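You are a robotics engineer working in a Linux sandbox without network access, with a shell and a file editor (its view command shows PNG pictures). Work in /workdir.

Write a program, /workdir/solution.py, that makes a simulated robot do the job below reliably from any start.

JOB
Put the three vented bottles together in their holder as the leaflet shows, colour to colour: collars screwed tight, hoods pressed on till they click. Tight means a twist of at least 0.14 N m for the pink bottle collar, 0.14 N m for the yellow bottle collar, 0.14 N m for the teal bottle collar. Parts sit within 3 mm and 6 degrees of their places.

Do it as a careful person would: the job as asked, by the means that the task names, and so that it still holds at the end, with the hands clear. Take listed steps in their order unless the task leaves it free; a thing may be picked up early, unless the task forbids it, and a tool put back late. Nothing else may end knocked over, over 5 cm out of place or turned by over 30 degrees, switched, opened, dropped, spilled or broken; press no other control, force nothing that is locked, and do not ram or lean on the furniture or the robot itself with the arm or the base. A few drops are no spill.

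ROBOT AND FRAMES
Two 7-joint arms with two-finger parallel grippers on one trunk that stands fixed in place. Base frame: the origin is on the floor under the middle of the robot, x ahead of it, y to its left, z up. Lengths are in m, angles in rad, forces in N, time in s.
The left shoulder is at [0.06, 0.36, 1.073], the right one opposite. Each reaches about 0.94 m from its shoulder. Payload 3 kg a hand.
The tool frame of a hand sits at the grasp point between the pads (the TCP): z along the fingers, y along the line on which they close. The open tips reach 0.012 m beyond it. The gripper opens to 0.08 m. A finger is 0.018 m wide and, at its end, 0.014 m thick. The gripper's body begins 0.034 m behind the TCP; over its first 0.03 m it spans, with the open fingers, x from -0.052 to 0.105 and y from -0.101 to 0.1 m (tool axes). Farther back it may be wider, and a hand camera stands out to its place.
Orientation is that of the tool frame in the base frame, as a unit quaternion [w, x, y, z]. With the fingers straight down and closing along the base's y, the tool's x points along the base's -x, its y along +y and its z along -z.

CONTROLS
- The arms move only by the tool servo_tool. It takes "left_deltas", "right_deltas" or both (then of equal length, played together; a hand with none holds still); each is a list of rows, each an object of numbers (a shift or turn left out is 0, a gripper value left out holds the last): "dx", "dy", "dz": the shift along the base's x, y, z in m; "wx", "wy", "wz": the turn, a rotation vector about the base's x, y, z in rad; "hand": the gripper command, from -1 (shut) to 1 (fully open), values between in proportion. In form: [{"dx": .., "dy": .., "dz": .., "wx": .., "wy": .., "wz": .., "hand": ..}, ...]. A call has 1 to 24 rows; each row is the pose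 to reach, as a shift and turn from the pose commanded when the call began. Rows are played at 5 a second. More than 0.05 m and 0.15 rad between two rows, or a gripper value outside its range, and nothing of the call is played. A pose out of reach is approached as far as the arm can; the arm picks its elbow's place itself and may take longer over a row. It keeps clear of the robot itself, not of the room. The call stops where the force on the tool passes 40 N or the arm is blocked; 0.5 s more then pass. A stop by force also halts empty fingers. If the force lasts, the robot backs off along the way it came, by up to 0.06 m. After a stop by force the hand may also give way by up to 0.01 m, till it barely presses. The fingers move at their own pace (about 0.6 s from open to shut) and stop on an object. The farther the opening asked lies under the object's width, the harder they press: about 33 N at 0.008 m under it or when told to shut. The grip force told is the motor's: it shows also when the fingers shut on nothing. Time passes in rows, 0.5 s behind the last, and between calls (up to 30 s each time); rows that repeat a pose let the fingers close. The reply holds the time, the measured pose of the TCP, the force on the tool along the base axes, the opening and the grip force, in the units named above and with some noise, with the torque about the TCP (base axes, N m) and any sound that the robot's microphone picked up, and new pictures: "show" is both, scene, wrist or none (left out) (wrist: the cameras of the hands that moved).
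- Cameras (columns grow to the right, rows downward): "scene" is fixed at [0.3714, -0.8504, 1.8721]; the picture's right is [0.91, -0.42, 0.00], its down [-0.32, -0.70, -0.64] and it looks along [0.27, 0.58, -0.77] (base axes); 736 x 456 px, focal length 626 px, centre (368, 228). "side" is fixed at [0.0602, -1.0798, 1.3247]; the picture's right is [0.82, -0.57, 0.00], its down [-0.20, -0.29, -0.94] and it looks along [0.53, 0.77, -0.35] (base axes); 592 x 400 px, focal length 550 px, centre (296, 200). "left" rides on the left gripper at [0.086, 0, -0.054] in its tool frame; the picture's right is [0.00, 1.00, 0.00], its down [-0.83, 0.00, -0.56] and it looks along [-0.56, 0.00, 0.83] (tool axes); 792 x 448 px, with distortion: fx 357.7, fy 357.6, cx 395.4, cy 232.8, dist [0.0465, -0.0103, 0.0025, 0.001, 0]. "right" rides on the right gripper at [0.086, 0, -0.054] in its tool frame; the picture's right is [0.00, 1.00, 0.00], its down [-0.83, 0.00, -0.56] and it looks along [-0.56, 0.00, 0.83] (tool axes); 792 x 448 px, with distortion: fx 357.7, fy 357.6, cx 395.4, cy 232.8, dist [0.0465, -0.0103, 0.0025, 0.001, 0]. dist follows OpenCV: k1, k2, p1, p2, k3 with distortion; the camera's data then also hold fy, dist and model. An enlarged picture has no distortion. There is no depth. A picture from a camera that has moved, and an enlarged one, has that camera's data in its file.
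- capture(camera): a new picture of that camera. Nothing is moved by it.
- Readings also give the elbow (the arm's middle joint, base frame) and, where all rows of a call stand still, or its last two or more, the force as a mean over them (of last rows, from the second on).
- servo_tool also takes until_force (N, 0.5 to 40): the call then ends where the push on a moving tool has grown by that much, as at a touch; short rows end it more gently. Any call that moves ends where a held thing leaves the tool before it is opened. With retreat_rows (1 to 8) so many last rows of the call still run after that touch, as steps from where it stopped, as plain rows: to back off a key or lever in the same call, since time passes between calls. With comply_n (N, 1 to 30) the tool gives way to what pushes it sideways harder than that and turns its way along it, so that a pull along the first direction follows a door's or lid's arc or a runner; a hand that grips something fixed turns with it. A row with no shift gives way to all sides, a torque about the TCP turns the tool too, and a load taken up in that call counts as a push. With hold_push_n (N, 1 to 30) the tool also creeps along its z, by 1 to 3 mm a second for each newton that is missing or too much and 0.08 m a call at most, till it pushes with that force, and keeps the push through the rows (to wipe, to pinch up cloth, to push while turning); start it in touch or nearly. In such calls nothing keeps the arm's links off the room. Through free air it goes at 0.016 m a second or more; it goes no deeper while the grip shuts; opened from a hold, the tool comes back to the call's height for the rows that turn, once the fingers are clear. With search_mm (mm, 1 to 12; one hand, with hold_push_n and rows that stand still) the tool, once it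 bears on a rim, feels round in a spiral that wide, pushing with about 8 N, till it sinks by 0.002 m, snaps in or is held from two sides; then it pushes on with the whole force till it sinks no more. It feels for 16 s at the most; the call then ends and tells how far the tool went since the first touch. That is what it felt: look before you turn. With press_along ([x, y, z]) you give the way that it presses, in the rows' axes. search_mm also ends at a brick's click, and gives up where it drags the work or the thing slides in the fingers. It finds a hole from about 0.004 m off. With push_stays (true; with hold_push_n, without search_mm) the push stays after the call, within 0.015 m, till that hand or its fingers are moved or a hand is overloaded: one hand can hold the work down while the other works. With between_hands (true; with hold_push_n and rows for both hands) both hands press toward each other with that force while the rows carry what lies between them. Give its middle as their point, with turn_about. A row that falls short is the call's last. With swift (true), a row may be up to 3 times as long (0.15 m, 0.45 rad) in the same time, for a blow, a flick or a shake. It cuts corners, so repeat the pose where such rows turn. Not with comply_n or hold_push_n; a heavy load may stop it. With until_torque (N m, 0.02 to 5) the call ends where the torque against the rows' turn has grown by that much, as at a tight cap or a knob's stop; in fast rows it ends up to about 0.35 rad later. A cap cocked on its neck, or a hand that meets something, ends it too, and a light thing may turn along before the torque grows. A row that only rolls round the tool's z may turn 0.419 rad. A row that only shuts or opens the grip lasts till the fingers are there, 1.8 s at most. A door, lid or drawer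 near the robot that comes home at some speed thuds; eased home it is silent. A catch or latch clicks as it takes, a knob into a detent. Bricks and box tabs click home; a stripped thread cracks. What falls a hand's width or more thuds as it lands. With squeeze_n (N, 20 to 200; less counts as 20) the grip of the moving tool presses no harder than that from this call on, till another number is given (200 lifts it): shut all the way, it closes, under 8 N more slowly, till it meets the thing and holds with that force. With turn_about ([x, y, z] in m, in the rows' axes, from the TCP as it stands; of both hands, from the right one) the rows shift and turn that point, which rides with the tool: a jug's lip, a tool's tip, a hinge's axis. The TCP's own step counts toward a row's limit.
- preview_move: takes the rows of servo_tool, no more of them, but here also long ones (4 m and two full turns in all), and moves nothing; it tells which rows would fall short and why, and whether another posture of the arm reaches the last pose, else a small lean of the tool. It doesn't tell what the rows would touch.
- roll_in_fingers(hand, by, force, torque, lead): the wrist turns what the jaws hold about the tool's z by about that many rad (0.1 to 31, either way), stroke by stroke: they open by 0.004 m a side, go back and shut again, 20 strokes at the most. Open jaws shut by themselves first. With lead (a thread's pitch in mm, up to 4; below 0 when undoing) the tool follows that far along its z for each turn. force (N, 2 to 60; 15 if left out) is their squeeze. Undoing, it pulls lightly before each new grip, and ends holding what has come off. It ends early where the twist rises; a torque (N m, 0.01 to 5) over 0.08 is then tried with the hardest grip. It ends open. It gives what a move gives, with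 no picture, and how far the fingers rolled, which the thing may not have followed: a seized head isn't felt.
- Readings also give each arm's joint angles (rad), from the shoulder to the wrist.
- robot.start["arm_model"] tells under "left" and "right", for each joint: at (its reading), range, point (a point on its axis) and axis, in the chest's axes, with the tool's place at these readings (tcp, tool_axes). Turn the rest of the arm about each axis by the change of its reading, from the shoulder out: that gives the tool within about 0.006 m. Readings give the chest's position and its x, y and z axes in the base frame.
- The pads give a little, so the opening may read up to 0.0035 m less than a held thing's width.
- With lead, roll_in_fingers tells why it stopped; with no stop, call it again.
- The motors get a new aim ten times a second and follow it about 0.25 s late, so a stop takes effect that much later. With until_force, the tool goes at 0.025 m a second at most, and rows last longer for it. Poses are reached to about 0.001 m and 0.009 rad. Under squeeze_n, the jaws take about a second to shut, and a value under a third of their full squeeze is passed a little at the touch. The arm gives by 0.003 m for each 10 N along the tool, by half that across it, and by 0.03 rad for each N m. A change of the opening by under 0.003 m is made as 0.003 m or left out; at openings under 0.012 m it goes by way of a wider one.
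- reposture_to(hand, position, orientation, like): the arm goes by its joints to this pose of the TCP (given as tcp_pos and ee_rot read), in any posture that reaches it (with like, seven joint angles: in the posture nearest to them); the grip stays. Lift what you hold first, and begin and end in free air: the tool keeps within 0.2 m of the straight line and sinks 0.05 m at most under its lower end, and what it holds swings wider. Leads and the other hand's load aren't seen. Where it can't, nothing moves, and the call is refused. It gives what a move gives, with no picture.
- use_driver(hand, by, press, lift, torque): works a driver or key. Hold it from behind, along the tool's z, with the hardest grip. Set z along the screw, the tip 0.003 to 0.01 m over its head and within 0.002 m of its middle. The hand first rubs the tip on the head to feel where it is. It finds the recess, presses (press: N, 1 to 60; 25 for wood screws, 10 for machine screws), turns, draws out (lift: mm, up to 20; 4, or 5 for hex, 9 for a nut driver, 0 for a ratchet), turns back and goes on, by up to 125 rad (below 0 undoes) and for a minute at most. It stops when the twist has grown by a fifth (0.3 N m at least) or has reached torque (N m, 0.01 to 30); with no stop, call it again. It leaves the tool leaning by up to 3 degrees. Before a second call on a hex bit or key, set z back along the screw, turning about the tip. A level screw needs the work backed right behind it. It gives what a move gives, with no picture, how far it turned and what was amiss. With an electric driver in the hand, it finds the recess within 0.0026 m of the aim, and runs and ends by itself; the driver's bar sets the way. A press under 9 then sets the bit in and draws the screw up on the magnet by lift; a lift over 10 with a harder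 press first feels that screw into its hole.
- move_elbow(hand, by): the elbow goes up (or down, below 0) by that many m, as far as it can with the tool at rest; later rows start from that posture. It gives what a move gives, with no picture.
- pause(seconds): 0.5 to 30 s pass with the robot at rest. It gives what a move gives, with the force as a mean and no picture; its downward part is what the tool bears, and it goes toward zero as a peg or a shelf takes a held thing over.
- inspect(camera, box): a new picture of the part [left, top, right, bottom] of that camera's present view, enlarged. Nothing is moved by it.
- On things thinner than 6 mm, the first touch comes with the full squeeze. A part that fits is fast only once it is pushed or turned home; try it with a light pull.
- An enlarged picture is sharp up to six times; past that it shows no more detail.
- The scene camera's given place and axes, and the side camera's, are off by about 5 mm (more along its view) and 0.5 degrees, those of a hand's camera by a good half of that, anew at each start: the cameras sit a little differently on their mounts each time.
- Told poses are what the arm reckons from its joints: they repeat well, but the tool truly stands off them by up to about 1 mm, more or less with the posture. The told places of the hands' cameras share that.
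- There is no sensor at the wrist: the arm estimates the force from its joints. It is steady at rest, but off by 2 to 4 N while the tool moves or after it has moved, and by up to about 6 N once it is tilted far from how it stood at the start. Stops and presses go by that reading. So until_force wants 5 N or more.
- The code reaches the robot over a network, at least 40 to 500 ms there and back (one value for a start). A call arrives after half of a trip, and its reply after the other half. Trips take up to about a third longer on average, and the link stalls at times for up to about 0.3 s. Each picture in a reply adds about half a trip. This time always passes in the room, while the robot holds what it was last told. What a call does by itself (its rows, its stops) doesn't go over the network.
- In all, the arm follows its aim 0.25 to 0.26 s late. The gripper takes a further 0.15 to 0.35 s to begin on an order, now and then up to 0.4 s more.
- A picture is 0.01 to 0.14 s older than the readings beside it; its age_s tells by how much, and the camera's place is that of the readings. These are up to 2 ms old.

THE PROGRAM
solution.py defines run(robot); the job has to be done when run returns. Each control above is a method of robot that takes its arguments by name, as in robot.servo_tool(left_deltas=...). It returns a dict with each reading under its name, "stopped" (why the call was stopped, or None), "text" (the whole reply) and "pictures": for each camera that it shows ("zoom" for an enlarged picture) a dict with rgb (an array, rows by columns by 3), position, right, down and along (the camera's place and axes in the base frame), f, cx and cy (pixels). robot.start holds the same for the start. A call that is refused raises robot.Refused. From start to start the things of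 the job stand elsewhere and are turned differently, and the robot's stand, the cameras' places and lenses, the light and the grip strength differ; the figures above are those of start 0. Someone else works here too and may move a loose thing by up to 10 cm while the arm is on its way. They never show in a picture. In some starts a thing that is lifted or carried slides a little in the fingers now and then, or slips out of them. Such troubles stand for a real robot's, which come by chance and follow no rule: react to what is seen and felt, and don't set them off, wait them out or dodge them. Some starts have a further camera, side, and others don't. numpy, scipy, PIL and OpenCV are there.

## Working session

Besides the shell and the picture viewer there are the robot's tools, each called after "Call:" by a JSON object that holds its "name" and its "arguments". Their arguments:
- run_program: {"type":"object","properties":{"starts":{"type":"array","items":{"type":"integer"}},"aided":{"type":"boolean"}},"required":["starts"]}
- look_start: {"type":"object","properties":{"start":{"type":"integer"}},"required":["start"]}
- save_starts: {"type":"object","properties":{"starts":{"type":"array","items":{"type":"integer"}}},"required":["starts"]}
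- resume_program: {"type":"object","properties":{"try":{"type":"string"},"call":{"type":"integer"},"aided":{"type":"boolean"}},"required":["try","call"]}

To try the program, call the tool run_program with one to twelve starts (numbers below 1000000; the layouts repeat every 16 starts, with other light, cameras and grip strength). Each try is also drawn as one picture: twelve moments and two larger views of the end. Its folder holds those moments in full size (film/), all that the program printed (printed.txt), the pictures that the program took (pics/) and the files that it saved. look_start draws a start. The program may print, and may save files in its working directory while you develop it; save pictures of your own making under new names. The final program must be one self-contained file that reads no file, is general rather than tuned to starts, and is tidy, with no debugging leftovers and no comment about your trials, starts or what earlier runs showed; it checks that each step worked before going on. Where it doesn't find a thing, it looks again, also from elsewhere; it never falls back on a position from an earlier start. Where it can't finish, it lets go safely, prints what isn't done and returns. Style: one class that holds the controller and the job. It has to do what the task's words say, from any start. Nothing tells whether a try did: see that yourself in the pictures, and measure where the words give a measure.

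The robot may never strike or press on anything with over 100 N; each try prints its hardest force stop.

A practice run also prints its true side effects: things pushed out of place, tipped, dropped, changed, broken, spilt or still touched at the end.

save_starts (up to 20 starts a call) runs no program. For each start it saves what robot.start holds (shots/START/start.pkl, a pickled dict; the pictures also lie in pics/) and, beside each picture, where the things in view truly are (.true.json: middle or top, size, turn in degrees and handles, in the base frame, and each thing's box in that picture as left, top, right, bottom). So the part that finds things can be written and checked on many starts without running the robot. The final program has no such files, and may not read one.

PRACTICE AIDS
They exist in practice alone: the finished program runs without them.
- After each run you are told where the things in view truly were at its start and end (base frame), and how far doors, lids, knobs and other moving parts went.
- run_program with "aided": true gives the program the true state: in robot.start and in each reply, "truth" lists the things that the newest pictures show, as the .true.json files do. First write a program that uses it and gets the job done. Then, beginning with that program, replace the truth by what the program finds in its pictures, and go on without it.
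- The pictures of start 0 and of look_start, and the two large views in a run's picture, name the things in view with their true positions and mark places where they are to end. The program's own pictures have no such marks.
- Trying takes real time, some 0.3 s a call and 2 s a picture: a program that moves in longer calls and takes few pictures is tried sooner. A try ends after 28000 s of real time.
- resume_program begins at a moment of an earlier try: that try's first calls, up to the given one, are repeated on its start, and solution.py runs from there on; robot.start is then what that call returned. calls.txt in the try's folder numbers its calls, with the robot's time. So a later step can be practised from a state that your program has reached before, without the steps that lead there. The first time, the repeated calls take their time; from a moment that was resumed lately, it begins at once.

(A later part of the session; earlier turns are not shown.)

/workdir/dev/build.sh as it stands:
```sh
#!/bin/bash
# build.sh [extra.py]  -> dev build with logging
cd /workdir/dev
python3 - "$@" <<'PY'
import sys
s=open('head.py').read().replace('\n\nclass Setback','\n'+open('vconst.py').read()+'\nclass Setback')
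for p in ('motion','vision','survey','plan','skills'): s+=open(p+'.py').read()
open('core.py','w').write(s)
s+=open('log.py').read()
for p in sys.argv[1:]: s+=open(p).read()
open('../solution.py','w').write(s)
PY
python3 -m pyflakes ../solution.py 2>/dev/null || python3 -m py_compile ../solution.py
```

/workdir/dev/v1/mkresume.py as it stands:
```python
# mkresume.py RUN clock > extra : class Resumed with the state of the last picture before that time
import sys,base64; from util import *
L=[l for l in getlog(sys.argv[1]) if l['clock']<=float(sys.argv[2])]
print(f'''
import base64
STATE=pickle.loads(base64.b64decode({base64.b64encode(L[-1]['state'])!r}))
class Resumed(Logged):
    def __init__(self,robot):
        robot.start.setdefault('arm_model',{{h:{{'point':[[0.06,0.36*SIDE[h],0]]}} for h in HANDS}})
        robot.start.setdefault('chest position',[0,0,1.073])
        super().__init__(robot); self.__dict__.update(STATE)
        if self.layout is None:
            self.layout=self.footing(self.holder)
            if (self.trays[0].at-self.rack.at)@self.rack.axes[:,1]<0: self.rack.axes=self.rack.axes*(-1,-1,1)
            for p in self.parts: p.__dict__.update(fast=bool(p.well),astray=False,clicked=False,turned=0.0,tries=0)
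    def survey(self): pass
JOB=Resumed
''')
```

Call:
{"name": "run_program", "arguments": {"starts": [58,60,62], "aided": true}}

```text
start 58: the program ran to its end; ended at 265 s after 171 calls; force stops 0; side effects: none; picture: runs/041_start58/film.png
truly, at the start (base frame, m): bamboo bottle holder middle [0.782, -0.028, 0.758], turned -90.0 degrees; pink vented bottle middle [0.755, 0.209, 0.787], turned -93.0 degrees; blue vent tube middle [0.667, -0.254, 0.78], turned -90.0 degrees; latex teat middle [0.667, -0.329, 0.761], turned -90.0 degrees; yellow vented bottle middle [0.84, 0.205, 0.787], turned -93.0 degrees; blue vent tube middle [0.752, -0.254, 0.78], turned -90.0 degrees; latex teat middle [0.752, -0.329, 0.761], turned -90.0 degrees; teal vented bottle middle [0.67, 0.214, 0.787], turned -93.0 degrees; blue vent tube middle [0.837, -0.254, 0.78], turned -90.0 degrees; latex teat middle [0.837, -0.329, 0.761], turned -90.0 degrees; pink bottle collar middle [0.837, -0.407, 0.755], turned -135.0 degrees; pink bottle hood middle [0.844, 0.298, 0.762], turned -138.0 degrees; yellow bottle collar middle [0.667, -0.407, 0.755], turned -135.0 degrees; yellow bottle hood middle [0.76, 0.302, 0.762], turned -138.0 degrees; teal bottle collar middle [0.752, -0.407, 0.755], turned -135.0 degrees; teal bottle hood middle [0.675, 0.307, 0.762], turned -138.0 degrees
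truly, at the end (base frame, m): bamboo bottle holder middle [0.782, -0.028, 0.758], turned -90.0 degrees; pink vented bottle middle [0.793, 0.062, 0.791], turned -98.0 degrees; blue vent tube middle [0.667, -0.254, 0.78], turned -90.0 degrees; latex teat middle [0.667, -0.329, 0.761], turned -90.0 degrees; yellow vented bottle middle [0.793, -0.028, 0.791], turned -111.0 degrees; blue vent tube middle [0.752, -0.254, 0.78], turned -90.0 degrees; latex teat middle [0.752, -0.329, 0.761], turned -90.0 degrees; teal vented bottle middle [0.793, -0.118, 0.791], turned -122.0 degrees; blue vent tube middle [0.837, -0.254, 0.78], turned -90.0 degrees; latex teat middle [0.837, -0.329, 0.761], turned -90.0 degrees; pink bottle collar middle [0.837, -0.407, 0.755], turned -135.0 degrees; pink bottle hood middle [0.844, 0.298, 0.762], turned -138.0 degrees; yellow bottle collar middle [0.667, -0.407, 0.755], turned -135.0 degrees; yellow bottle hood middle [0.76, 0.302, 0.762], turned -138.0 degrees; teal bottle collar middle [0.752, -0.407, 0.755], turned -135.0 degrees; teal bottle hood middle [0.675, 0.307, 0.762], turned -138.0 degrees
pink bottle: not done: vent, teat, collar, hood
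yellow bottle: not done: vent, teat, collar, hood
teal bottle: not done: vent, teat, collar, hood

start 60: the program ran to its end; ended at 313 s after 194 calls; force stops 0; side effects: none; picture: runs/041_start60/film.png
truly, at the start (base frame, m): bamboo bottle holder middle [0.711, 0.042, 0.758], turned -90.0 degrees; pink vented bottle middle [0.681, 0.282, 0.787], turned -90.0 degrees; blue vent tube middle [0.596, -0.183, 0.78], turned -90.0 degrees; latex teat middle [0.596, -0.258, 0.761], turned -90.0 degrees; yellow vented bottle middle [0.766, 0.282, 0.787], turned -90.0 degrees; blue vent tube middle [0.681, -0.183, 0.78], turned -90.0 degrees; latex teat middle [0.681, -0.258, 0.761], turned -90.0 degrees; teal vented bottle middle [0.596, 0.282, 0.787], turned -90.0 degrees; blue vent tube middle [0.766, -0.183, 0.78], turned -90.0 degrees; latex teat middle [0.766, -0.258, 0.761], turned -90.0 degrees; pink bottle collar middle [0.766, -0.336, 0.755], turned -135.0 degrees; pink bottle hood middle [0.766, 0.375, 0.762], turned -135.0 degrees; yellow bottle collar middle [0.596, -0.336, 0.755], turned -135.0 degrees; yellow bottle hood middle [0.681, 0.375, 0.762], turned -135.0 degrees; teal bottle collar middle [0.681, -0.336, 0.755], turned -135.0 degrees; teal bottle hood middle [0.596, 0.375, 0.762], turned -135.0 degrees
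truly, at the end (base frame, m): bamboo bottle holder middle [0.711, 0.043, 0.758], turned -90.0 degrees; pink vented bottle middle [0.722, 0.133, 0.791], turned -91.0 degrees; blue vent tube middle [0.596, -0.183, 0.78], turned -90.0 degrees; latex teat middle [0.596, -0.258, 0.761], turned -90.0 degrees; yellow vented bottle middle [0.722, 0.043, 0.791], turned -93.0 degrees; blue vent tube middle [0.681, -0.183, 0.78], turned -90.0 degrees; latex teat middle [0.681, -0.258, 0.761], turned -90.0 degrees; teal vented bottle middle [0.723, -0.048, 0.791], turned -14.0 degrees; blue vent tube middle [0.766, -0.183, 0.78], turned -90.0 degrees; latex teat middle [0.766, -0.258, 0.761], turned -90.0 degrees; pink bottle collar middle [0.766, -0.336, 0.755], turned -135.0 degrees; pink bottle hood middle [0.766, 0.375, 0.762], turned -135.0 degrees; yellow bottle collar middle [0.596, -0.336, 0.755], turned -135.0 degrees; yellow bottle hood middle [0.681, 0.375, 0.762], turned -135.0 degrees; teal bottle collar middle [0.681, -0.336, 0.755], turned -135.0 degrees; teal bottle hood middle [0.596, 0.375, 0.762], turned -135.0 degrees
pink bottle: not done: vent, teat, collar, hood
yellow bottle: not done: vent, teat, collar, hood
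teal bottle: not done: vent, teat, collar, hood

start 62: the program ran to its end; ended at 407 s after 227 calls; force stops 0; side effects: none; picture: runs/041_start62/film.png
truly, at the start (base frame, m): bamboo bottle holder middle [0.747, 0.007, 0.758], turned -90.0 degrees; pink vented bottle middle [0.716, 0.247, 0.787], turned -90.0 degrees; blue vent tube middle [0.631, -0.218, 0.78], turned -90.0 degrees; latex teat middle [0.631, -0.293, 0.761], turned -90.0 degrees; yellow vented bottle middle [0.801, 0.247, 0.787], turned -90.0 degrees; blue vent tube middle [0.716, -0.218, 0.78], turned -90.0 degrees; latex teat middle [0.716, -0.293, 0.761], turned -90.0 degrees; teal vented bottle middle [0.631, 0.247, 0.787], turned -90.0 degrees; blue vent tube middle [0.801, -0.218, 0.78], turned -90.0 degrees; latex teat middle [0.801, -0.293, 0.761], turned -90.0 degrees; pink bottle collar middle [0.801, -0.371, 0.755], turned -135.0 degrees; pink bottle hood middle [0.801, 0.34, 0.762], turned -135.0 degrees; yellow bottle collar middle [0.631, -0.371, 0.755], turned -135.0 degrees; yellow bottle hood middle [0.716, 0.34, 0.762], turned -135.0 degrees; teal bottle collar middle [0.716, -0.371, 0.755], turned -135.0 degrees; teal bottle hood middle [0.631, 0.34, 0.762], turned -135.0 degrees
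truly, at the end (base frame, m): bamboo bottle holder middle [0.747, 0.007, 0.758], turned -90.0 degrees; pink vented bottle middle [0.758, 0.097, 0.791], turned -4.0 degrees; blue vent tube middle [0.631, -0.218, 0.78], turned -90.0 degrees; latex teat middle [0.631, -0.293, 0.761], turned -90.0 degrees; yellow vented bottle middle [0.758, 0.007, 0.791], turned -82.0 degrees; blue vent tube middle [0.716, -0.218, 0.78], turned -90.0 degrees; latex teat middle [0.716, -0.293, 0.761], turned -90.0 degrees; teal vented bottle middle [0.758, -0.082, 0.791], turned -114.0 degrees; blue vent tube middle [0.801, -0.218, 0.78], turned -90.0 degrees; latex teat middle [0.801, -0.293, 0.761], turned -90.0 degrees; pink bottle collar middle [0.801, -0.371, 0.755], turned -135.0 degrees; pink bottle hood middle [0.801, 0.34, 0.762], turned -135.0 degrees; yellow bottle collar middle [0.631, -0.371, 0.755], turned -135.0 degrees; yellow bottle hood middle [0.716, 0.34, 0.762], turned -135.0 degrees; teal bottle collar middle [0.716, -0.371, 0.755], turned -135.0 degrees; teal bottle hood middle [0.631, 0.34, 0.762], turned -135.0 degrees
pink bottle: not done: vent, teat, collar, hood
yellow bottle: not done: vent, teat, collar, hood
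teal bottle: not done: vent, teat, collar, hood
```

```bash
cd /workdir/dev; for r in 58 60 62; do echo == $r; grep -E "\] right|SETBACK|pinch|!!|cpu" ../runs/041_start$r/out.txt | grep -v "injected\|heard" | cut -c1-150 | head -16; done
```

```text
== 58
cpu 16.854719822
== 60
[226] right teal bottle right c9.9 yaw1.57 tilt0.26 roll-0.52 gap0.055 h0.080 d0.013 -> 0 yaw3.40 tilt-1.32 z0.823
[246] pinch F[-1.2, 0.5, 0.6] z0.7757 o0.0383 g20.4 
[259] pinch F[1.2, 0.9, 3.5] z0.824 o0.0383 g20.1 
cpu 23.308522522
== 62
[237] right pink bottle left c0.9 yaw-1.56 tilt-0.44 roll0.00 gap0.063 h0.058 d0.004 -> 0 yaw-0.06 tilt0.34 z0.802
[252] pinch F[-4.5, -1.1, 0.5] z0.8041 o0.05 g19.6 
[264] pinch F[-2.2, -1.8, 4.3] z0.8012 o0.05 g19.3 
[292] !! left [0.6221, 0.0071, 0.8457] 0.0037 [] stopped in row 1 (left hand): the held thing left the tool; the commanded pose is now the measured o
[292] SETBACK why=stopped in row 1 (left hand): the held thing left the tool; the commanded pose is now the 
[330] right teal bottle left c1.3 yaw-1.82 tilt-0.79 roll0.00 gap0.063 h0.058 d0.004 -> 0 yaw-0.46 tilt0.80 z0.801
[346] pinch F[-3.7, -1.5, 1.6] z0.7685 o0.0507 g20.0 
[358] pinch F[-5.5, -1.3, 4.6] z0.8009 o0.0507 g19.6 
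cpu 25.880217742
```

```bash
cd /workdir/dev; cat > x_only.py <<'E'

class OnlyBottles(JOB):
    def waiting(self):
        parts=super().waiting()
        return parts if parts and (parts[0].astray or parts[0].kind=='bottle') else []
JOB=OnlyBottles
E
for r in 58 60 62; do echo == $r; grep -n "no hand" ../runs/039_start$r/out.txt | head -2; done; grep -n -E " 2(19|20|21)\.[0-9] " ../runs/039_start58/calls.txt | cut -c1-100 | head -5; head -3 ../runs/039_start58/calls.txt | cut -c1-120
```

```text
== 58
31:[210] SETBACK why=no hand gets at it
34:[220] SETBACK why=no hand gets at it
== 60
31:[223] SETBACK why=no hand gets at it
34:[232] SETBACK why=no hand gets at it
== 62
62:[388] SETBACK why=no hand gets at it
65:[404] SETBACK why=no hand gets at it
136:136 219.7 s servo_tool
137:137 219.9 s capture
1 1.5 s servo_tool
2 3.0 s servo_tool
3 3.2 s capture
```

```bash
cd /workdir/dev; grep -E " (23[12]\.[0-9]) s" ../runs/039_start60/calls.txt; echo; grep -E " (40[34]\.[0-9]) s" ../runs/039_start62/calls.txt; python3 mkresume.py 039_start58 220.5 > /tmp/res.py; ./build.sh /tmp/res.py x_only.py
```

```text
148 231.6 s servo_tool
149 231.8 s capture

220 404.5 s servo_tool
221 404.9 s capture
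```

Call:
{"name": "resume_program", "arguments": {"try": "039_start58", "call": 137, "aided": true}}

```text
start 58: the program ran to its end; ended at 475 s after 139 calls; force stops 0; side effects: none; picture: runs/042_start58/film.png
truly, at the start (base frame, m): bamboo bottle holder middle [0.782, -0.028, 0.758], turned -90.0 degrees; pink vented bottle middle [0.755, 0.209, 0.787], turned -93.0 degrees; blue vent tube middle [0.667, -0.254, 0.78], turned -90.0 degrees; latex teat middle [0.667, -0.329, 0.761], turned -90.0 degrees; yellow vented bottle middle [0.84, 0.205, 0.787], turned -93.0 degrees; blue vent tube middle [0.752, -0.254, 0.78], turned -90.0 degrees; latex teat middle [0.752, -0.329, 0.761], turned -90.0 degrees; teal vented bottle middle [0.67, 0.214, 0.787], turned -93.0 degrees; blue vent tube middle [0.837, -0.254, 0.78], turned -90.0 degrees; latex teat middle [0.837, -0.329, 0.761], turned -90.0 degrees; pink bottle collar middle [0.837, -0.407, 0.755], turned -135.0 degrees; pink bottle hood middle [0.844, 0.298, 0.762], turned -138.0 degrees; yellow bottle collar middle [0.667, -0.407, 0.755], turned -135.0 degrees; yellow bottle hood middle [0.76, 0.302, 0.762], turned -138.0 degrees; teal bottle collar middle [0.752, -0.407, 0.755], turned -135.0 degrees; teal bottle hood middle [0.675, 0.307, 0.762], turned -138.0 degrees
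truly, at the end (base frame, m): bamboo bottle holder middle [0.782, -0.028, 0.758], turned -90.0 degrees; pink vented bottle middle [0.793, 0.062, 0.791], turned -149.0 degrees; blue vent tube middle [0.667, -0.254, 0.78], turned -90.0 degrees; latex teat middle [0.667, -0.329, 0.761], turned -90.0 degrees; yellow vented bottle middle [0.794, -0.028, 0.791], turned 4.0 degrees; blue vent tube middle [0.752, -0.254, 0.78], turned -90.0 degrees; latex teat middle [0.752, -0.329, 0.761], turned -90.0 degrees; teal vented bottle middle [0.794, -0.118, 0.791], turned -21.0 degrees; blue vent tube middle [0.837, -0.254, 0.78], turned -90.0 degrees; latex teat middle [0.837, -0.329, 0.761], turned -90.0 degrees; pink bottle collar middle [0.837, -0.407, 0.755], turned -135.0 degrees; pink bottle hood middle [0.844, 0.298, 0.762], turned -138.0 degrees; yellow bottle collar middle [0.667, -0.407, 0.755], turned -135.0 degrees; yellow bottle hood middle [0.759, 0.302, 0.762], turned -138.0 degrees; teal bottle collar middle [0.752, -0.407, 0.755], turned -135.0 degrees; teal bottle hood middle [0.675, 0.307, 0.762], turned -138.0 degrees
pink bottle: not done: vent, teat, collar, hood
yellow bottle: not done: vent, teat, collar, hood
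teal bottle: not done: vent, teat, collar, hood
```

```bash
cd /workdir/dev; grep -E "\] right|SETBACK|pinch|!!|cpu|preview" ../runs/042_start58/out.txt | cut -c1-170 | head -24; python3 mkresume.py 039_start60 232.5 > /tmp/res.py; ./build.sh /tmp/res.py x_only.py
```

```text
[226] right yellow bottle left c22.3 yaw-1.30 tilt0.52 roll0.26 gap0.072 h0.020 d0.010 -> 89 yaw0.88 tilt0.52 z0.774
[242] pinch F[1.1, 1.3, -1.1] z0.7742 o0.0499 g19.9 
[253] pinch F[-0.6, 0.4, 4.8] z0.7746 o0.0499 g19.6 
[267] right yellow bottle left c2.6 yaw-2.20 tilt0.09 roll0.00 gap0.063 h0.058 d0.007 -> 0 yaw-3.52 tilt-1.48 z0.799
[285] pinch F[0.6, 0.6, -0.6] z0.7721 o0.0502 g18.5 
[297] pinch F[0.8, 2.7, -0.1] z0.7982 o0.0502 g17.4 
[332] !! right [0.6968, -0.0537, 0.9348] 0.0122 [] stopped in row 5 (right hand): the held thing left the tool; the commanded pose is now the measured 
[332] SETBACK why=stopped in row 5 (right hand): the held thing left the tool; the commanded pose is now the
[341] right yellow bottle right c2.2 yaw0.99 tilt0.35 roll0.00 gap0.063 h0.040 d0.004 -> 0 yaw3.26 tilt-1.23 z0.781
[352] pinch F[1.7, -0.1, 0.8] z0.7692 o0.0502 g18.4 
[365] pinch F[1.3, 0.1, 0.4] z0.7804 o0.0499 g20.0 
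[404] right teal bottle right c8.9 yaw1.56 tilt0.26 roll-0.52 gap0.054 h0.080 d0.013 -> 0 yaw3.33 tilt-1.31 z0.823
[418] pinch F[1.1, 0.6, 0.4] z0.7756 o0.0384 g19.6 
[432] pinch F[1.0, 0.8, 3.2] z0.8243 o0.0384 g19.2 
cpu 22.990103014
```

Call:
{"name": "resume_program", "arguments": {"try": "039_start60", "call": 149, "aided": true}}

```text
start 60: the program ran to its end; ended at 463 s after 126 calls; force stops 0; side effects: none; picture: runs/043_start60/film.png
truly, at the start (base frame, m): bamboo bottle holder middle [0.711, 0.042, 0.758], turned -90.0 degrees; pink vented bottle middle [0.681, 0.282, 0.787], turned -90.0 degrees; blue vent tube middle [0.596, -0.183, 0.78], turned -90.0 degrees; latex teat middle [0.596, -0.258, 0.761], turned -90.0 degrees; yellow vented bottle middle [0.766, 0.282, 0.787], turned -90.0 degrees; blue vent tube middle [0.681, -0.183, 0.78], turned -90.0 degrees; latex teat middle [0.681, -0.258, 0.761], turned -90.0 degrees; teal vented bottle middle [0.596, 0.282, 0.787], turned -90.0 degrees; blue vent tube middle [0.766, -0.183, 0.78], turned -90.0 degrees; latex teat middle [0.766, -0.258, 0.761], turned -90.0 degrees; pink bottle collar middle [0.766, -0.336, 0.755], turned -135.0 degrees; pink bottle hood middle [0.766, 0.375, 0.762], turned -135.0 degrees; yellow bottle collar middle [0.596, -0.336, 0.755], turned -135.0 degrees; yellow bottle hood middle [0.681, 0.375, 0.762], turned -135.0 degrees; teal bottle collar middle [0.681, -0.336, 0.755], turned -135.0 degrees; teal bottle hood middle [0.596, 0.375, 0.762], turned -135.0 degrees
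truly, at the end (base frame, m): bamboo bottle holder middle [0.711, 0.042, 0.758], turned -90.0 degrees; pink vented bottle middle [0.723, 0.133, 0.791], turned -88.0 degrees; blue vent tube middle [0.596, -0.183, 0.78], turned -90.0 degrees; latex teat middle [0.596, -0.258, 0.761], turned -90.0 degrees; yellow vented bottle middle [0.722, 0.043, 0.791], turned 124.0 degrees; blue vent tube middle [0.681, -0.183, 0.78], turned -90.0 degrees; latex teat middle [0.681, -0.258, 0.761], turned -90.0 degrees; teal vented bottle middle [0.722, -0.047, 0.791], turned 69.0 degrees; blue vent tube middle [0.766, -0.183, 0.78], turned -90.0 degrees; latex teat middle [0.766, -0.258, 0.761], turned -90.0 degrees; pink bottle collar middle [0.766, -0.336, 0.755], turned -135.0 degrees; pink bottle hood middle [0.767, 0.377, 0.762], turned -135.0 degrees; yellow bottle collar middle [0.596, -0.336, 0.755], turned -135.0 degrees; yellow bottle hood middle [0.68, 0.39, 0.762], turned -139.0 degrees; teal bottle collar middle [0.681, -0.336, 0.755], turned -135.0 degrees; teal bottle hood middle [0.596, 0.375, 0.762], turned -135.0 degrees
pink bottle: not done: vent, teat, collar, hood
yellow bottle: not done: vent, teat, collar, hood
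teal bottle: not done: vent, teat, collar, hood
```

```bash
cd /workdir/dev; grep -E "\] right|SETBACK|pinch|!!|cpu|preview" ../runs/043_start60/out.txt | cut -c1-170 | head -24; python3 mkresume.py 039_start62 405.2 > /tmp/res.py; ./build.sh /tmp/res.py x_only.py
```

```text
[239] right yellow bottle left c20.9 yaw1.29 tilt0.26 roll-0.52 gap0.076 h0.040 d0.019 -> 0 yaw-3.50 tilt-1.31 z0.785
[0] preview left hand would fall short: row 7, 8, 9, 10, 11 (row 7: the arm is stretched; short by 0.003 m and 0.07 rad; another posture of the arm reaches the last pose)
[0] preview left hand would fall short: row 8, 9, 10, 11, 12 (row 8: the arm is stretched; short by 0.005 m and 0.087 rad; another posture of the arm reaches the last pos
[248] SETBACK why=it is out of reach that way
[248] right yellow bottle left c21.2 yaw1.29 tilt0.26 roll-0.52 gap0.076 h0.040 d0.019 -> 0 yaw-3.10 tilt-1.31 z0.785
[0] preview left hand would fall short: row 9, 10, 11, 12, 13 (row 9: the arm is stretched; short by 0.037 m and 0.559 rad; another posture of the arm reaches the last po
[0] preview left hand would fall short: row 9, 10, 11, 12, 13 (row 9: the arm is stretched; short by 0.037 m and 0.559 rad; another posture of the arm reaches the last po
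[253] SETBACK why=it is out of reach that way
[253] right yellow bottle left c21.3 yaw-1.06 tilt0.26 roll0.26 gap0.072 h0.020 d0.013 -> 90 yaw-3.70 tilt0.26 z0.778
[266] pinch F[-2.2, 1.6, 1.3] z0.7772 o0.0499 g20.2 
[277] pinch F[-1.2, 0.8, 2.5] z0.778 o0.0497 g18.4 
[291] right yellow bottle right c1.4 yaw2.54 tilt-0.79 roll0.00 gap0.063 h0.058 d0.004 -> 0 yaw0.40 tilt0.79 z0.801
[310] pinch F[0.5, 1.2, 0.0] z0.7673 o0.05 g16.9 
[323] pinch F[-0.6, 2.8, 1.3] z0.7998 o0.05 g16.7 
[365] right teal bottle left c6.6 yaw-3.20 tilt0.52 roll-0.26 gap0.063 h0.058 d0.004 -> 0 yaw-3.70 tilt-1.04 z0.800
[0] preview left hand would fall short: row 11 (row 11: joint 5 at its end (1 is at the shoulder); short by 0.025 m and 0.0 rad; no clear posture reaches the last pose fr
[0] preview left hand would fall short: row 11 (row 11: joint 5 at its end (1 is at the shoulder); short by 0.024 m and 0.0 rad; no clear posture reaches the last pose fr
[375] SETBACK why=it is out of reach that way
[375] right teal bottle left c6.6 yaw-3.20 tilt0.52 roll-0.26 gap0.063 h0.058 d0.004 -> 0 yaw-3.30 tilt-1.04 z0.800
[404] pinch F[1.2, 0.1, 1.5] z0.7723 o0.0497 g20.6 
[415] pinch F[-1.7, -0.2, 0.8] z0.7998 o0.0497 g21.0 
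cpu 22.790987149
```

Call:
{"name": "resume_program", "arguments": {"try": "039_start62", "call": 221, "aided": true}}

```text
start 62: the program ran to its end; ended at 569 s after 76 calls; force stops 0; side effects: none; picture: runs/044_start62/film.png
truly, at the start (base frame, m): bamboo bottle holder middle [0.747, 0.007, 0.758], turned -90.0 degrees; pink vented bottle middle [0.716, 0.247, 0.787], turned -90.0 degrees; blue vent tube middle [0.631, -0.218, 0.78], turned -90.0 degrees; latex teat middle [0.631, -0.293, 0.761], turned -90.0 degrees; yellow vented bottle middle [0.801, 0.247, 0.787], turned -90.0 degrees; blue vent tube middle [0.716, -0.218, 0.78], turned -90.0 degrees; latex teat middle [0.716, -0.293, 0.761], turned -90.0 degrees; teal vented bottle middle [0.631, 0.247, 0.787], turned -90.0 degrees; blue vent tube middle [0.801, -0.218, 0.78], turned -90.0 degrees; latex teat middle [0.801, -0.293, 0.761], turned -90.0 degrees; pink bottle collar middle [0.801, -0.371, 0.755], turned -135.0 degrees; pink bottle hood middle [0.801, 0.34, 0.762], turned -135.0 degrees; yellow bottle collar middle [0.631, -0.371, 0.755], turned -135.0 degrees; yellow bottle hood middle [0.716, 0.34, 0.762], turned -135.0 degrees; teal bottle collar middle [0.716, -0.371, 0.755], turned -135.0 degrees; teal bottle hood middle [0.631, 0.34, 0.762], turned -135.0 degrees
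truly, at the end (base frame, m): bamboo bottle holder middle [0.747, 0.007, 0.758], turned -90.0 degrees; pink vented bottle middle [0.758, 0.098, 0.791], turned -90.0 degrees; blue vent tube middle [0.631, -0.218, 0.78], turned -90.0 degrees; latex teat middle [0.631, -0.293, 0.761], turned -90.0 degrees; yellow vented bottle middle [0.758, 0.007, 0.791], turned 167.0 degrees; blue vent tube middle [0.716, -0.218, 0.78], turned -90.0 degrees; latex teat middle [0.716, -0.293, 0.761], turned -90.0 degrees; teal vented bottle middle [0.759, -0.083, 0.791], turned -1.0 degrees; blue vent tube middle [0.801, -0.218, 0.78], turned -90.0 degrees; latex teat middle [0.801, -0.293, 0.761], turned -90.0 degrees; pink bottle collar middle [0.801, -0.371, 0.755], turned -135.0 degrees; pink bottle hood middle [0.803, 0.342, 0.762], turned -134.0 degrees; yellow bottle collar middle [0.631, -0.371, 0.755], turned -135.0 degrees; yellow bottle hood middle [0.703, 0.363, 0.762], turned -136.0 degrees; teal bottle collar middle [0.716, -0.371, 0.755], turned -135.0 degrees; teal bottle hood middle [0.631, 0.34, 0.762], turned -135.0 degrees
pink bottle: not done: vent, teat, collar, hood
yellow bottle: not done: vent, teat, collar, hood
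teal bottle: not done: vent, teat, collar, hood
```

```bash
cd /workdir/dev; grep -E "\] right|SETBACK|pinch|!!|cpu|preview" ../runs/044_start62/out.txt | cut -c1-170 | head -24
```

```text
[438] right teal bottle left c15.7 yaw-3.13 tilt0.26 roll0.26 gap0.049 h0.080 d0.019 -> 0 yaw-3.46 tilt-1.31 z0.825
[463] pinch F[-2.2, 0.5, 0.2] z0.7827 o0.0366 g17.9 
[476] pinch F[-5.1, -0.4, 5.6] z0.8247 o0.0366 g17.9 
[515] !! right [0.6226, 0.0058, 0.8381] 0.0318 [] stopped in row 3 (right hand): the held thing left the tool; the commanded pose is now the measured 
[515] SETBACK why=stopped in row 3 (right hand): the held thing left the tool; the commanded pose is now the
cpu 16.552901597
```

```bash
cd /workdir/dev; grep -E "^\[(4[89]|5[0-9])[0-9]\]" ../runs/044_start62/out.txt | cut -c1-190; echo; grep -E "^\[(27|28|29|30)[0-9]\]" ../runs/041_start62/out.txt | cut -c1-190
```

```text
[493] guess d(2.1 0.5 -4.0) lean0.000 det1.00 s0.80/1.00 err(0.3 0.5 0.0) tt0 at=[0.6223 0.0075 0.74  ] like=1.4
[493] plan teal bottle [0.622 0.007 0.74 ] lean0.00 c0.0 right -> teal pick -0.02 0.00 put -0.02 0.00
[512] pick d(0.3 0.0 -0.0) lean0.002 det1.00 s0.90/1.00 err(-0.2 -0.5 0.0) tt0 F[1.0, 0.6, 0.3] z0.8262 o0.0385 g27.5 
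[515] !! right [0.6226, 0.0058, 0.8381] 0.0318 [] stopped in row 3 (right hand): the held thing left the tool; the commanded pose is now the measured 
[515] SETBACK why=stopped in row 3 (right hand): the held thing left the tool; the commanded pose is now the
[531] guess d(1.9 -0.2 -4.0) lean0.000 det1.00 s0.79/1.00 err(-0.2 0.8 0.0) tt0 at=[0.6228 0.0058 0.74  ] like=1.3867
[531] plan teal bottle [0.623 0.006 0.74 ] lean0.00 c0.0 right -> teal pick -0.02 0.00 put -0.02 0.00
[551] pick d(0.6 -0.7 -0.0) lean0.001 det1.00 s0.90/1.00 err(-0.3 -1.3 0.0) tt0 F[-0.7, 1.0, 0.5] z0.8259 o0.0385 g27.2 
[556] held d(0.0 -0.4 -0.2) lean0.002 det1.00 s0.86/1.00 err(-0.3 -0.9 0.4) tt0
[561] lower short=0.0001 F[-0.5, 1.3, 1.6] z0.8338 o0.0385 g27.5 TOUCH
[564] seated d(-0.2 0.1 -0.3) lean0.007 det1.00 s0.71/1.00 err(-0.6 -0.5 -0.3) tt0

[273] guess d(2.2 1.2 -4.0) lean0.000 det1.00 s0.77/1.00 err(0.2 1.2 0.0) tt0 at=[0.6222 0.0072 0.74  ] like=1.3667
[273] plan pink bottle [0.622 0.007 0.74 ] lean0.00 c0.0 left -> pink pick 0.04 0.00 put 0.04 0.00
[288] pick d(-0.2 -0.0 0.0) lean0.003 det1.01 s0.88/1.00 err(0.4 0.3 0.0) tt0 F[-3.1, -0.8, -0.2] z0.8259 o0.0389 g27.2 
[292] !! left [0.6221, 0.0071, 0.8457] 0.0037 [] stopped in row 1 (left hand): the held thing left the tool; the commanded pose is now the measured o
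[292] SETBACK why=stopped in row 1 (left hand): the held thing left the tool; the commanded pose is now the 
[302] guess d(1.8 1.5 -4.0) lean0.000 det1.00 s0.78/1.00 err(-0.4 1.3 0.0) tt0 at=[0.6206 0.0143 0.74  ] like=1.3785
[302] plan pink bottle [0.621 0.014 0.74 ] lean0.00 c0.0 left -> pink pick 0.05 0.00 put 0.04 0.00
```

```bash
cd /workdir/dev; cat x_inject.py; ./build.sh x_inject.py
```

```text
class Inject(Logged):
    """practice only: lets go of some carried parts on the way"""
    KINDS=STEPS; rng=None
    def put(self,plan):
        if self.rng is None:
            self.rng=np.random.default_rng(int(abs(self.holder[0])*1e6)%9973+SEED); self.todo={k:int(self.rng.integers(3)) for k in self.KINDS}
        k=plan.part.kind
        if k in self.todo:
            self.todo[k]-=1
            if self.todo[k]==-1:
                hand=plan.hand; start=self.aim[hand][0]; y,t,_=self.angles(hand); s=self.rng.uniform(-0.6,1.0)
                goal=plan.goal-self.attitude(plan.put.yaw,plan.put.tilt)@plan.offset; H=TABLE+TRAVEL
                if s<0: self.move(hand,(np.r_[start[:2],H+s/0.6*(H-start[2])],y,t))
                else: self.move(hand,(np.r_[start[:2],H],y,t),(np.r_[start[:2]+s*(goal-start)[:2],H],y+s*(plan.put.yaw-y),t+s*(plan.put.tilt-t)))
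                self.jaws(hand,min(self.opening(hand)+0.012,0.08)); self.jaws(hand,0.0)
                say('[%.0f] DROP'%self.readings['clock'],plan.part.colour,k,'s%.2f'%s,self.aim[hand][0].round(3))
                raise Setback('injected')
        return super().put(plan)
SEED=11
JOB=Inject
```

Call:
{"name": "run_program", "arguments": {"starts": [65,66,67,68,69,70], "aided": true}}

```text
start 65: the program ran to its end; ended at 946 s after 657 calls; force stops 1, the hardest at 40 N; side effects: none; picture: runs/045_start65/film.png
truly, at the start (base frame, m): bamboo bottle holder middle [0.782, 0.113, 0.758], turned -90.0 degrees; pink vented bottle middle [0.752, 0.353, 0.787], turned -90.0 degrees; blue vent tube middle [0.667, -0.112, 0.78], turned -90.0 degrees; latex teat middle [0.667, -0.187, 0.761], turned -90.0 degrees; yellow vented bottle middle [0.837, 0.353, 0.787], turned -90.0 degrees; blue vent tube middle [0.752, -0.112, 0.78], turned -90.0 degrees; latex teat middle [0.752, -0.187, 0.761], turned -90.0 degrees; teal vented bottle middle [0.667, 0.353, 0.787], turned -90.0 degrees; blue vent tube middle [0.837, -0.112, 0.78], turned -90.0 degrees; latex teat middle [0.837, -0.187, 0.761], turned -90.0 degrees; pink bottle collar middle [0.837, -0.265, 0.755], turned -135.0 degrees; pink bottle hood middle [0.837, 0.446, 0.762], turned -135.0 degrees; yellow bottle collar middle [0.667, -0.265, 0.755], turned -135.0 degrees; yellow bottle hood middle [0.752, 0.446, 0.762], turned -135.0 degrees; teal bottle collar middle [0.752, -0.265, 0.755], turned -135.0 degrees; teal bottle hood middle [0.667, 0.446, 0.762], turned -135.0 degrees
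truly, at the end (base frame, m): bamboo bottle holder middle [0.783, 0.113, 0.758], turned -90.0 degrees; pink vented bottle middle [0.795, 0.203, 0.791], turned -129.0 degrees; blue vent tube middle [0.794, 0.203, 0.816], turned -130.0 degrees; latex teat middle [0.795, 0.113, 0.853], turned -53.0 degrees; yellow vented bottle middle [0.795, 0.113, 0.791], turned -99.0 degrees; blue vent tube middle [0.795, 0.113, 0.816], turned -67.0 degrees; latex teat middle [0.794, 0.203, 0.853], turned -146.0 degrees; teal vented bottle middle [0.795, 0.023, 0.791], turned -102.0 degrees; blue vent tube middle [0.795, 0.022, 0.816], turned -90.0 degrees; latex teat middle [0.795, 0.022, 0.853], turned -97.0 degrees; pink bottle collar middle [0.795, 0.203, 0.836], turned -50.0 degrees; pink bottle hood middle [0.795, 0.203, 0.859], turned -96.0 degrees; yellow bottle collar middle [0.795, 0.113, 0.836], turned 107.0 degrees; yellow bottle hood middle [0.795, 0.113, 0.86], turned -72.0 degrees; teal bottle collar middle [0.795, 0.023, 0.836], turned -3.0 degrees; teal bottle hood middle [0.795, 0.023, 0.859], turned -94.0 degrees
pink bottle: done
yellow bottle: done
teal bottle: done

start 66: the program ran to its end; ended at 1156 s after 702 calls; force stops 0; side effects: none; picture: runs/045_start66/film.png
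truly, at the start (base frame, m): bamboo bottle holder middle [0.746, 0.085, 0.758], turned -94.0 degrees; pink vented bottle middle [0.716, 0.318, 0.787], turned -90.0 degrees; blue vent tube middle [0.631, -0.148, 0.78], turned -90.0 degrees; latex teat middle [0.631, -0.223, 0.761], turned -90.0 degrees; yellow vented bottle middle [0.801, 0.318, 0.787], turned -90.0 degrees; blue vent tube middle [0.716, -0.148, 0.78], turned -90.0 degrees; latex teat middle [0.716, -0.223, 0.761], turned -90.0 degrees; teal vented bottle middle [0.631, 0.318, 0.787], turned -90.0 degrees; blue vent tube middle [0.801, -0.148, 0.78], turned -90.0 degrees; latex teat middle [0.801, -0.223, 0.761], turned -90.0 degrees; pink bottle collar middle [0.801, -0.301, 0.755], turned -135.0 degrees; pink bottle hood middle [0.801, 0.411, 0.762], turned -135.0 degrees; yellow bottle collar middle [0.631, -0.301, 0.755], turned -135.0 degrees; yellow bottle hood middle [0.716, 0.411, 0.762], turned -135.0 degrees; teal bottle collar middle [0.716, -0.301, 0.755], turned -135.0 degrees; teal bottle hood middle [0.631, 0.411, 0.762], turned -135.0 degrees
truly, at the end (base frame, m): bamboo bottle holder middle [0.747, 0.085, 0.758], turned -94.0 degrees; pink vented bottle middle [0.765, 0.174, 0.791], turned -132.0 degrees; blue vent tube middle [0.765, 0.174, 0.816], turned -139.0 degrees; latex teat middle [0.766, 0.174, 0.853], turned -92.0 degrees; yellow vented bottle middle [0.759, 0.084, 0.791], turned -106.0 degrees; blue vent tube middle [0.759, 0.084, 0.816], turned -92.0 degrees; latex teat middle [0.758, 0.085, 0.853], turned -156.0 degrees; teal vented bottle middle [0.753, -0.006, 0.791], turned -173.0 degrees; blue vent tube middle [0.753, -0.006, 0.816], turned -171.0 degrees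; latex teat middle [0.753, -0.006, 0.853], turned -170.0 degrees; pink bottle collar middle [0.765, 0.174, 0.836], turned 101.0 degrees; pink bottle hood middle [0.765, 0.174, 0.859], turned -177.0 degrees; yellow bottle collar middle [0.759, 0.084, 0.836], turned 38.0 degrees; yellow bottle hood middle [0.759, 0.084, 0.859], turned -86.0 degrees; teal bottle collar middle [0.753, -0.006, 0.836], turned -100.0 degrees; teal bottle hood middle [0.753, -0.006, 0.859], turned -87.0 degrees
pink bottle: done
yellow bottle: done
teal bottle: done

start 67: the program ran to its end; ended at 1084 s after 656 calls; force stops 1, the hardest at 40 N; side effects: none; picture: runs/045_start67/film.png
truly, at the start (base frame, m): bamboo bottle holder middle [0.711, 0.113, 0.758], turned -90.0 degrees; pink vented bottle middle [0.681, 0.353, 0.787], turned -90.0 degrees; blue vent tube middle [0.596, -0.112, 0.78], turned -90.0 degrees; latex teat middle [0.596, -0.187, 0.761], turned -90.0 degrees; yellow vented bottle middle [0.766, 0.353, 0.787], turned -90.0 degrees; blue vent tube middle [0.681, -0.112, 0.78], turned -90.0 degrees; latex teat middle [0.681, -0.187, 0.761], turned -90.0 degrees; teal vented bottle middle [0.596, 0.353, 0.787], turned -90.0 degrees; blue vent tube middle [0.766, -0.112, 0.78], turned -90.0 degrees; latex teat middle [0.766, -0.187, 0.761], turned -90.0 degrees; pink bottle collar middle [0.766, -0.265, 0.755], turned -135.0 degrees; pink bottle hood middle [0.766, 0.446, 0.762], turned -135.0 degrees; yellow bottle collar middle [0.596, -0.265, 0.755], turned -135.0 degrees; yellow bottle hood middle [0.681, 0.446, 0.762], turned -135.0 degrees; teal bottle collar middle [0.681, -0.265, 0.755], turned -135.0 degrees; teal bottle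 hood middle [0.596, 0.446, 0.762], turned -135.0 degrees
truly, at the end (base frame, m): bamboo bottle holder middle [0.712, 0.113, 0.758], turned -90.0 degrees; pink vented bottle middle [0.724, 0.203, 0.791], turned -101.0 degrees; blue vent tube middle [0.724, 0.113, 0.816], turned -154.0 degrees; latex teat middle [0.723, 0.203, 0.853], turned -102.0 degrees; yellow vented bottle middle [0.724, 0.113, 0.791], turned -154.0 degrees; blue vent tube middle [0.724, 0.203, 0.816], turned -99.0 degrees; latex teat middle [0.723, 0.113, 0.853], turned -144.0 degrees; teal vented bottle middle [0.724, 0.022, 0.791], turned -154.0 degrees; blue vent tube middle [0.724, 0.022, 0.816], turned -111.0 degrees; latex teat middle [0.724, 0.022, 0.853], turned -115.0 degrees; pink bottle collar middle [0.724, 0.203, 0.836], turned -61.0 degrees; pink bottle hood middle [0.724, 0.203, 0.859], turned 180.0 degrees; yellow bottle collar middle [0.724, 0.113, 0.836], turned -65.0 degrees; yellow bottle hood middle [0.724, 0.113, 0.859], turned -104.0 degrees; teal bottle collar middle [0.724, 0.022, 0.836], turned 87.0 degrees; teal bottle hood middle [0.724, 0.022, 0.859], turned -141.0 degrees
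pink bottle: done
yellow bottle: done
teal bottle: done

start 68: the program ran to its end; ended at 1215 s after 701 calls; force stops 0; side effects: none; picture: runs/045_start68/film.png
truly, at the start (base frame, m): bamboo bottle holder middle [0.782, 0.113, 0.758], turned -90.0 degrees; pink vented bottle middle [0.752, 0.353, 0.787], turned -90.0 degrees; blue vent tube middle [0.667, -0.112, 0.78], turned -90.0 degrees; latex teat middle [0.667, -0.187, 0.761], turned -90.0 degrees; yellow vented bottle middle [0.837, 0.353, 0.787], turned -90.0 degrees; blue vent tube middle [0.752, -0.112, 0.78], turned -90.0 degrees; latex teat middle [0.752, -0.187, 0.761], turned -90.0 degrees; teal vented bottle middle [0.667, 0.353, 0.787], turned -90.0 degrees; blue vent tube middle [0.837, -0.112, 0.78], turned -90.0 degrees; latex teat middle [0.837, -0.187, 0.761], turned -90.0 degrees; pink bottle collar middle [0.837, -0.265, 0.755], turned -135.0 degrees; pink bottle hood middle [0.837, 0.446, 0.762], turned -135.0 degrees; yellow bottle collar middle [0.667, -0.265, 0.755], turned -135.0 degrees; yellow bottle hood middle [0.752, 0.446, 0.762], turned -135.0 degrees; teal bottle collar middle [0.752, -0.265, 0.755], turned -135.0 degrees; teal bottle hood middle [0.667, 0.446, 0.762], turned -135.0 degrees
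truly, at the end (base frame, m): bamboo bottle holder middle [0.783, 0.113, 0.758], turned -90.0 degrees; pink vented bottle middle [0.795, 0.203, 0.791], turned 180.0 degrees; blue vent tube middle [0.794, 0.113, 0.816], turned 88.0 degrees; latex teat middle [0.795, 0.113, 0.853], turned -63.0 degrees; yellow vented bottle middle [0.794, 0.113, 0.791], turned -100.0 degrees; blue vent tube middle [0.794, 0.203, 0.816], turned -64.0 degrees; latex teat middle [0.794, 0.203, 0.853], turned -100.0 degrees; teal vented bottle middle [0.795, 0.023, 0.791], turned -105.0 degrees; blue vent tube middle [0.795, 0.023, 0.816], turned -88.0 degrees; latex teat middle [0.795, 0.023, 0.853], turned -88.0 degrees; pink bottle collar middle [0.795, 0.203, 0.836], turned 98.0 degrees; pink bottle hood middle [0.795, 0.203, 0.859], turned -96.0 degrees; yellow bottle collar middle [0.794, 0.113, 0.836], turned -8.0 degrees; yellow bottle hood middle [0.794, 0.113, 0.859], turned 59.0 degrees; teal bottle collar middle [0.795, 0.023, 0.836], turned -18.0 degrees; teal bottle hood middle [0.795, 0.023, 0.859], turned -93.0 degrees
pink bottle: done
yellow bottle: done
teal bottle: done

start 69: the program ran to its end; ended at 1822 s after 797 calls; force stops 0; side effects: none; picture: runs/045_start69/film.png
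truly, at the start (base frame, m): bamboo bottle holder middle [0.57, 0.043, 0.758], turned -90.0 degrees; pink vented bottle middle [0.539, 0.282, 0.787], turned -90.0 degrees; blue vent tube middle [0.455, -0.183, 0.78], turned -90.0 degrees; latex teat middle [0.455, -0.258, 0.761], turned -90.0 degrees; yellow vented bottle middle [0.624, 0.283, 0.787], turned -90.0 degrees; blue vent tube middle [0.54, -0.183, 0.78], turned -90.0 degrees; latex teat middle [0.54, -0.258, 0.761], turned -90.0 degrees; teal vented bottle middle [0.454, 0.282, 0.787], turned -90.0 degrees; blue vent tube middle [0.625, -0.183, 0.78], turned -90.0 degrees; latex teat middle [0.625, -0.258, 0.761], turned -90.0 degrees; pink bottle collar middle [0.625, -0.336, 0.755], turned -135.0 degrees; pink bottle hood middle [0.624, 0.376, 0.762], turned -135.0 degrees; yellow bottle collar middle [0.455, -0.336, 0.755], turned -135.0 degrees; yellow bottle hood middle [0.539, 0.375, 0.762], turned -135.0 degrees; teal bottle collar middle [0.54, -0.336, 0.755], turned -135.0 degrees; teal bottle hood middle [0.454, 0.375, 0.762], turned -135.0 degrees
truly, at the end (base frame, m): bamboo bottle holder middle [0.559, 0.042, 0.758], turned -94.0 degrees; pink vented bottle middle [0.576, 0.132, 0.791], turned -41.0 degrees; blue vent tube middle [0.57, 0.042, 0.816], turned -89.0 degrees; latex teat middle [0.576, 0.132, 0.853], turned -117.0 degrees; yellow vented bottle middle [0.57, 0.041, 0.791], turned -88.0 degrees; blue vent tube middle [0.576, 0.132, 0.816], turned -117.0 degrees; latex teat middle [0.565, -0.048, 0.853], turned -106.0 degrees; teal vented bottle middle [0.565, -0.048, 0.791], turned -108.0 degrees; blue vent tube middle [0.565, -0.048, 0.816], turned -107.0 degrees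; latex teat middle [0.574, -0.003, 0.787], turned -27.0 degrees; pink bottle collar middle [0.576, 0.132, 0.836], turned -123.0 degrees; pink bottle hood middle [0.576, 0.132, 0.859], turned -178.0 degrees; yellow bottle collar middle [0.454, -0.336, 0.755], turned -135.0 degrees; yellow bottle hood middle [0.536, 0.391, 0.762], turned -139.0 degrees; teal bottle collar middle [0.565, -0.048, 0.836], turned 80.0 degrees; teal bottle hood middle [0.565, -0.048, 0.859], turned -138.0 degrees
pink bottle: done
yellow bottle: not done: teat, collar, hood
teal bottle: done

start 70: the program ran to its end; ended at 888 s after 594 calls; force stops 0; side effects: none; picture: runs/045_start70/film.png
truly, at the start (base frame, m): bamboo bottle holder middle [0.677, 0.007, 0.758], turned -90.0 degrees; pink vented bottle middle [0.646, 0.247, 0.787], turned -90.0 degrees; blue vent tube middle [0.561, -0.218, 0.78], turned -90.0 degrees; latex teat middle [0.561, -0.293, 0.761], turned -90.0 degrees; yellow vented bottle middle [0.731, 0.247, 0.787], turned -90.0 degrees; blue vent tube middle [0.646, -0.218, 0.78], turned -90.0 degrees; latex teat middle [0.646, -0.293, 0.761], turned -90.0 degrees; teal vented bottle middle [0.561, 0.247, 0.787], turned -90.0 degrees; blue vent tube middle [0.731, -0.218, 0.78], turned -90.0 degrees; latex teat middle [0.731, -0.293, 0.761], turned -90.0 degrees; pink bottle collar middle [0.731, -0.371, 0.755], turned -135.0 degrees; pink bottle hood middle [0.731, 0.34, 0.762], turned -135.0 degrees; yellow bottle collar middle [0.561, -0.371, 0.755], turned -135.0 degrees; yellow bottle hood middle [0.646, 0.34, 0.762], turned -135.0 degrees; teal bottle collar middle [0.646, -0.371, 0.755], turned -135.0 degrees; teal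 bottle hood middle [0.561, 0.34, 0.762], turned -135.0 degrees
truly, at the end (base frame, m): bamboo bottle holder middle [0.678, 0.007, 0.758], turned -90.0 degrees; pink vented bottle middle [0.69, 0.096, 0.791], turned -104.0 degrees; blue vent tube middle [0.691, 0.096, 0.816], turned -104.0 degrees; latex teat middle [0.688, -0.084, 0.853], turned 120.0 degrees; yellow vented bottle middle [0.69, 0.007, 0.791], turned -101.0 degrees; blue vent tube middle [0.69, 0.006, 0.816], turned -103.0 degrees; latex teat middle [0.69, 0.006, 0.853], turned -94.0 degrees; teal vented bottle middle [0.688, -0.084, 0.791], turned 115.0 degrees; blue vent tube middle [0.688, -0.084, 0.816], turned 130.0 degrees; latex teat middle [0.691, 0.097, 0.853], turned -105.0 degrees; pink bottle collar middle [0.69, 0.096, 0.836], turned -12.0 degrees; pink bottle hood middle [0.69, 0.096, 0.859], turned -93.0 degrees; yellow bottle collar middle [0.69, 0.007, 0.836], turned 54.0 degrees; yellow bottle hood middle [0.69, 0.007, 0.859], turned -180.0 degrees; teal bottle collar middle [0.688, -0.084, 0.836], turned -156.0 degrees; teal bottle hood middle [0.688, -0.084, 0.859], turned -94.0 degrees
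pink bottle: done
yellow bottle: done
teal bottle: done
```

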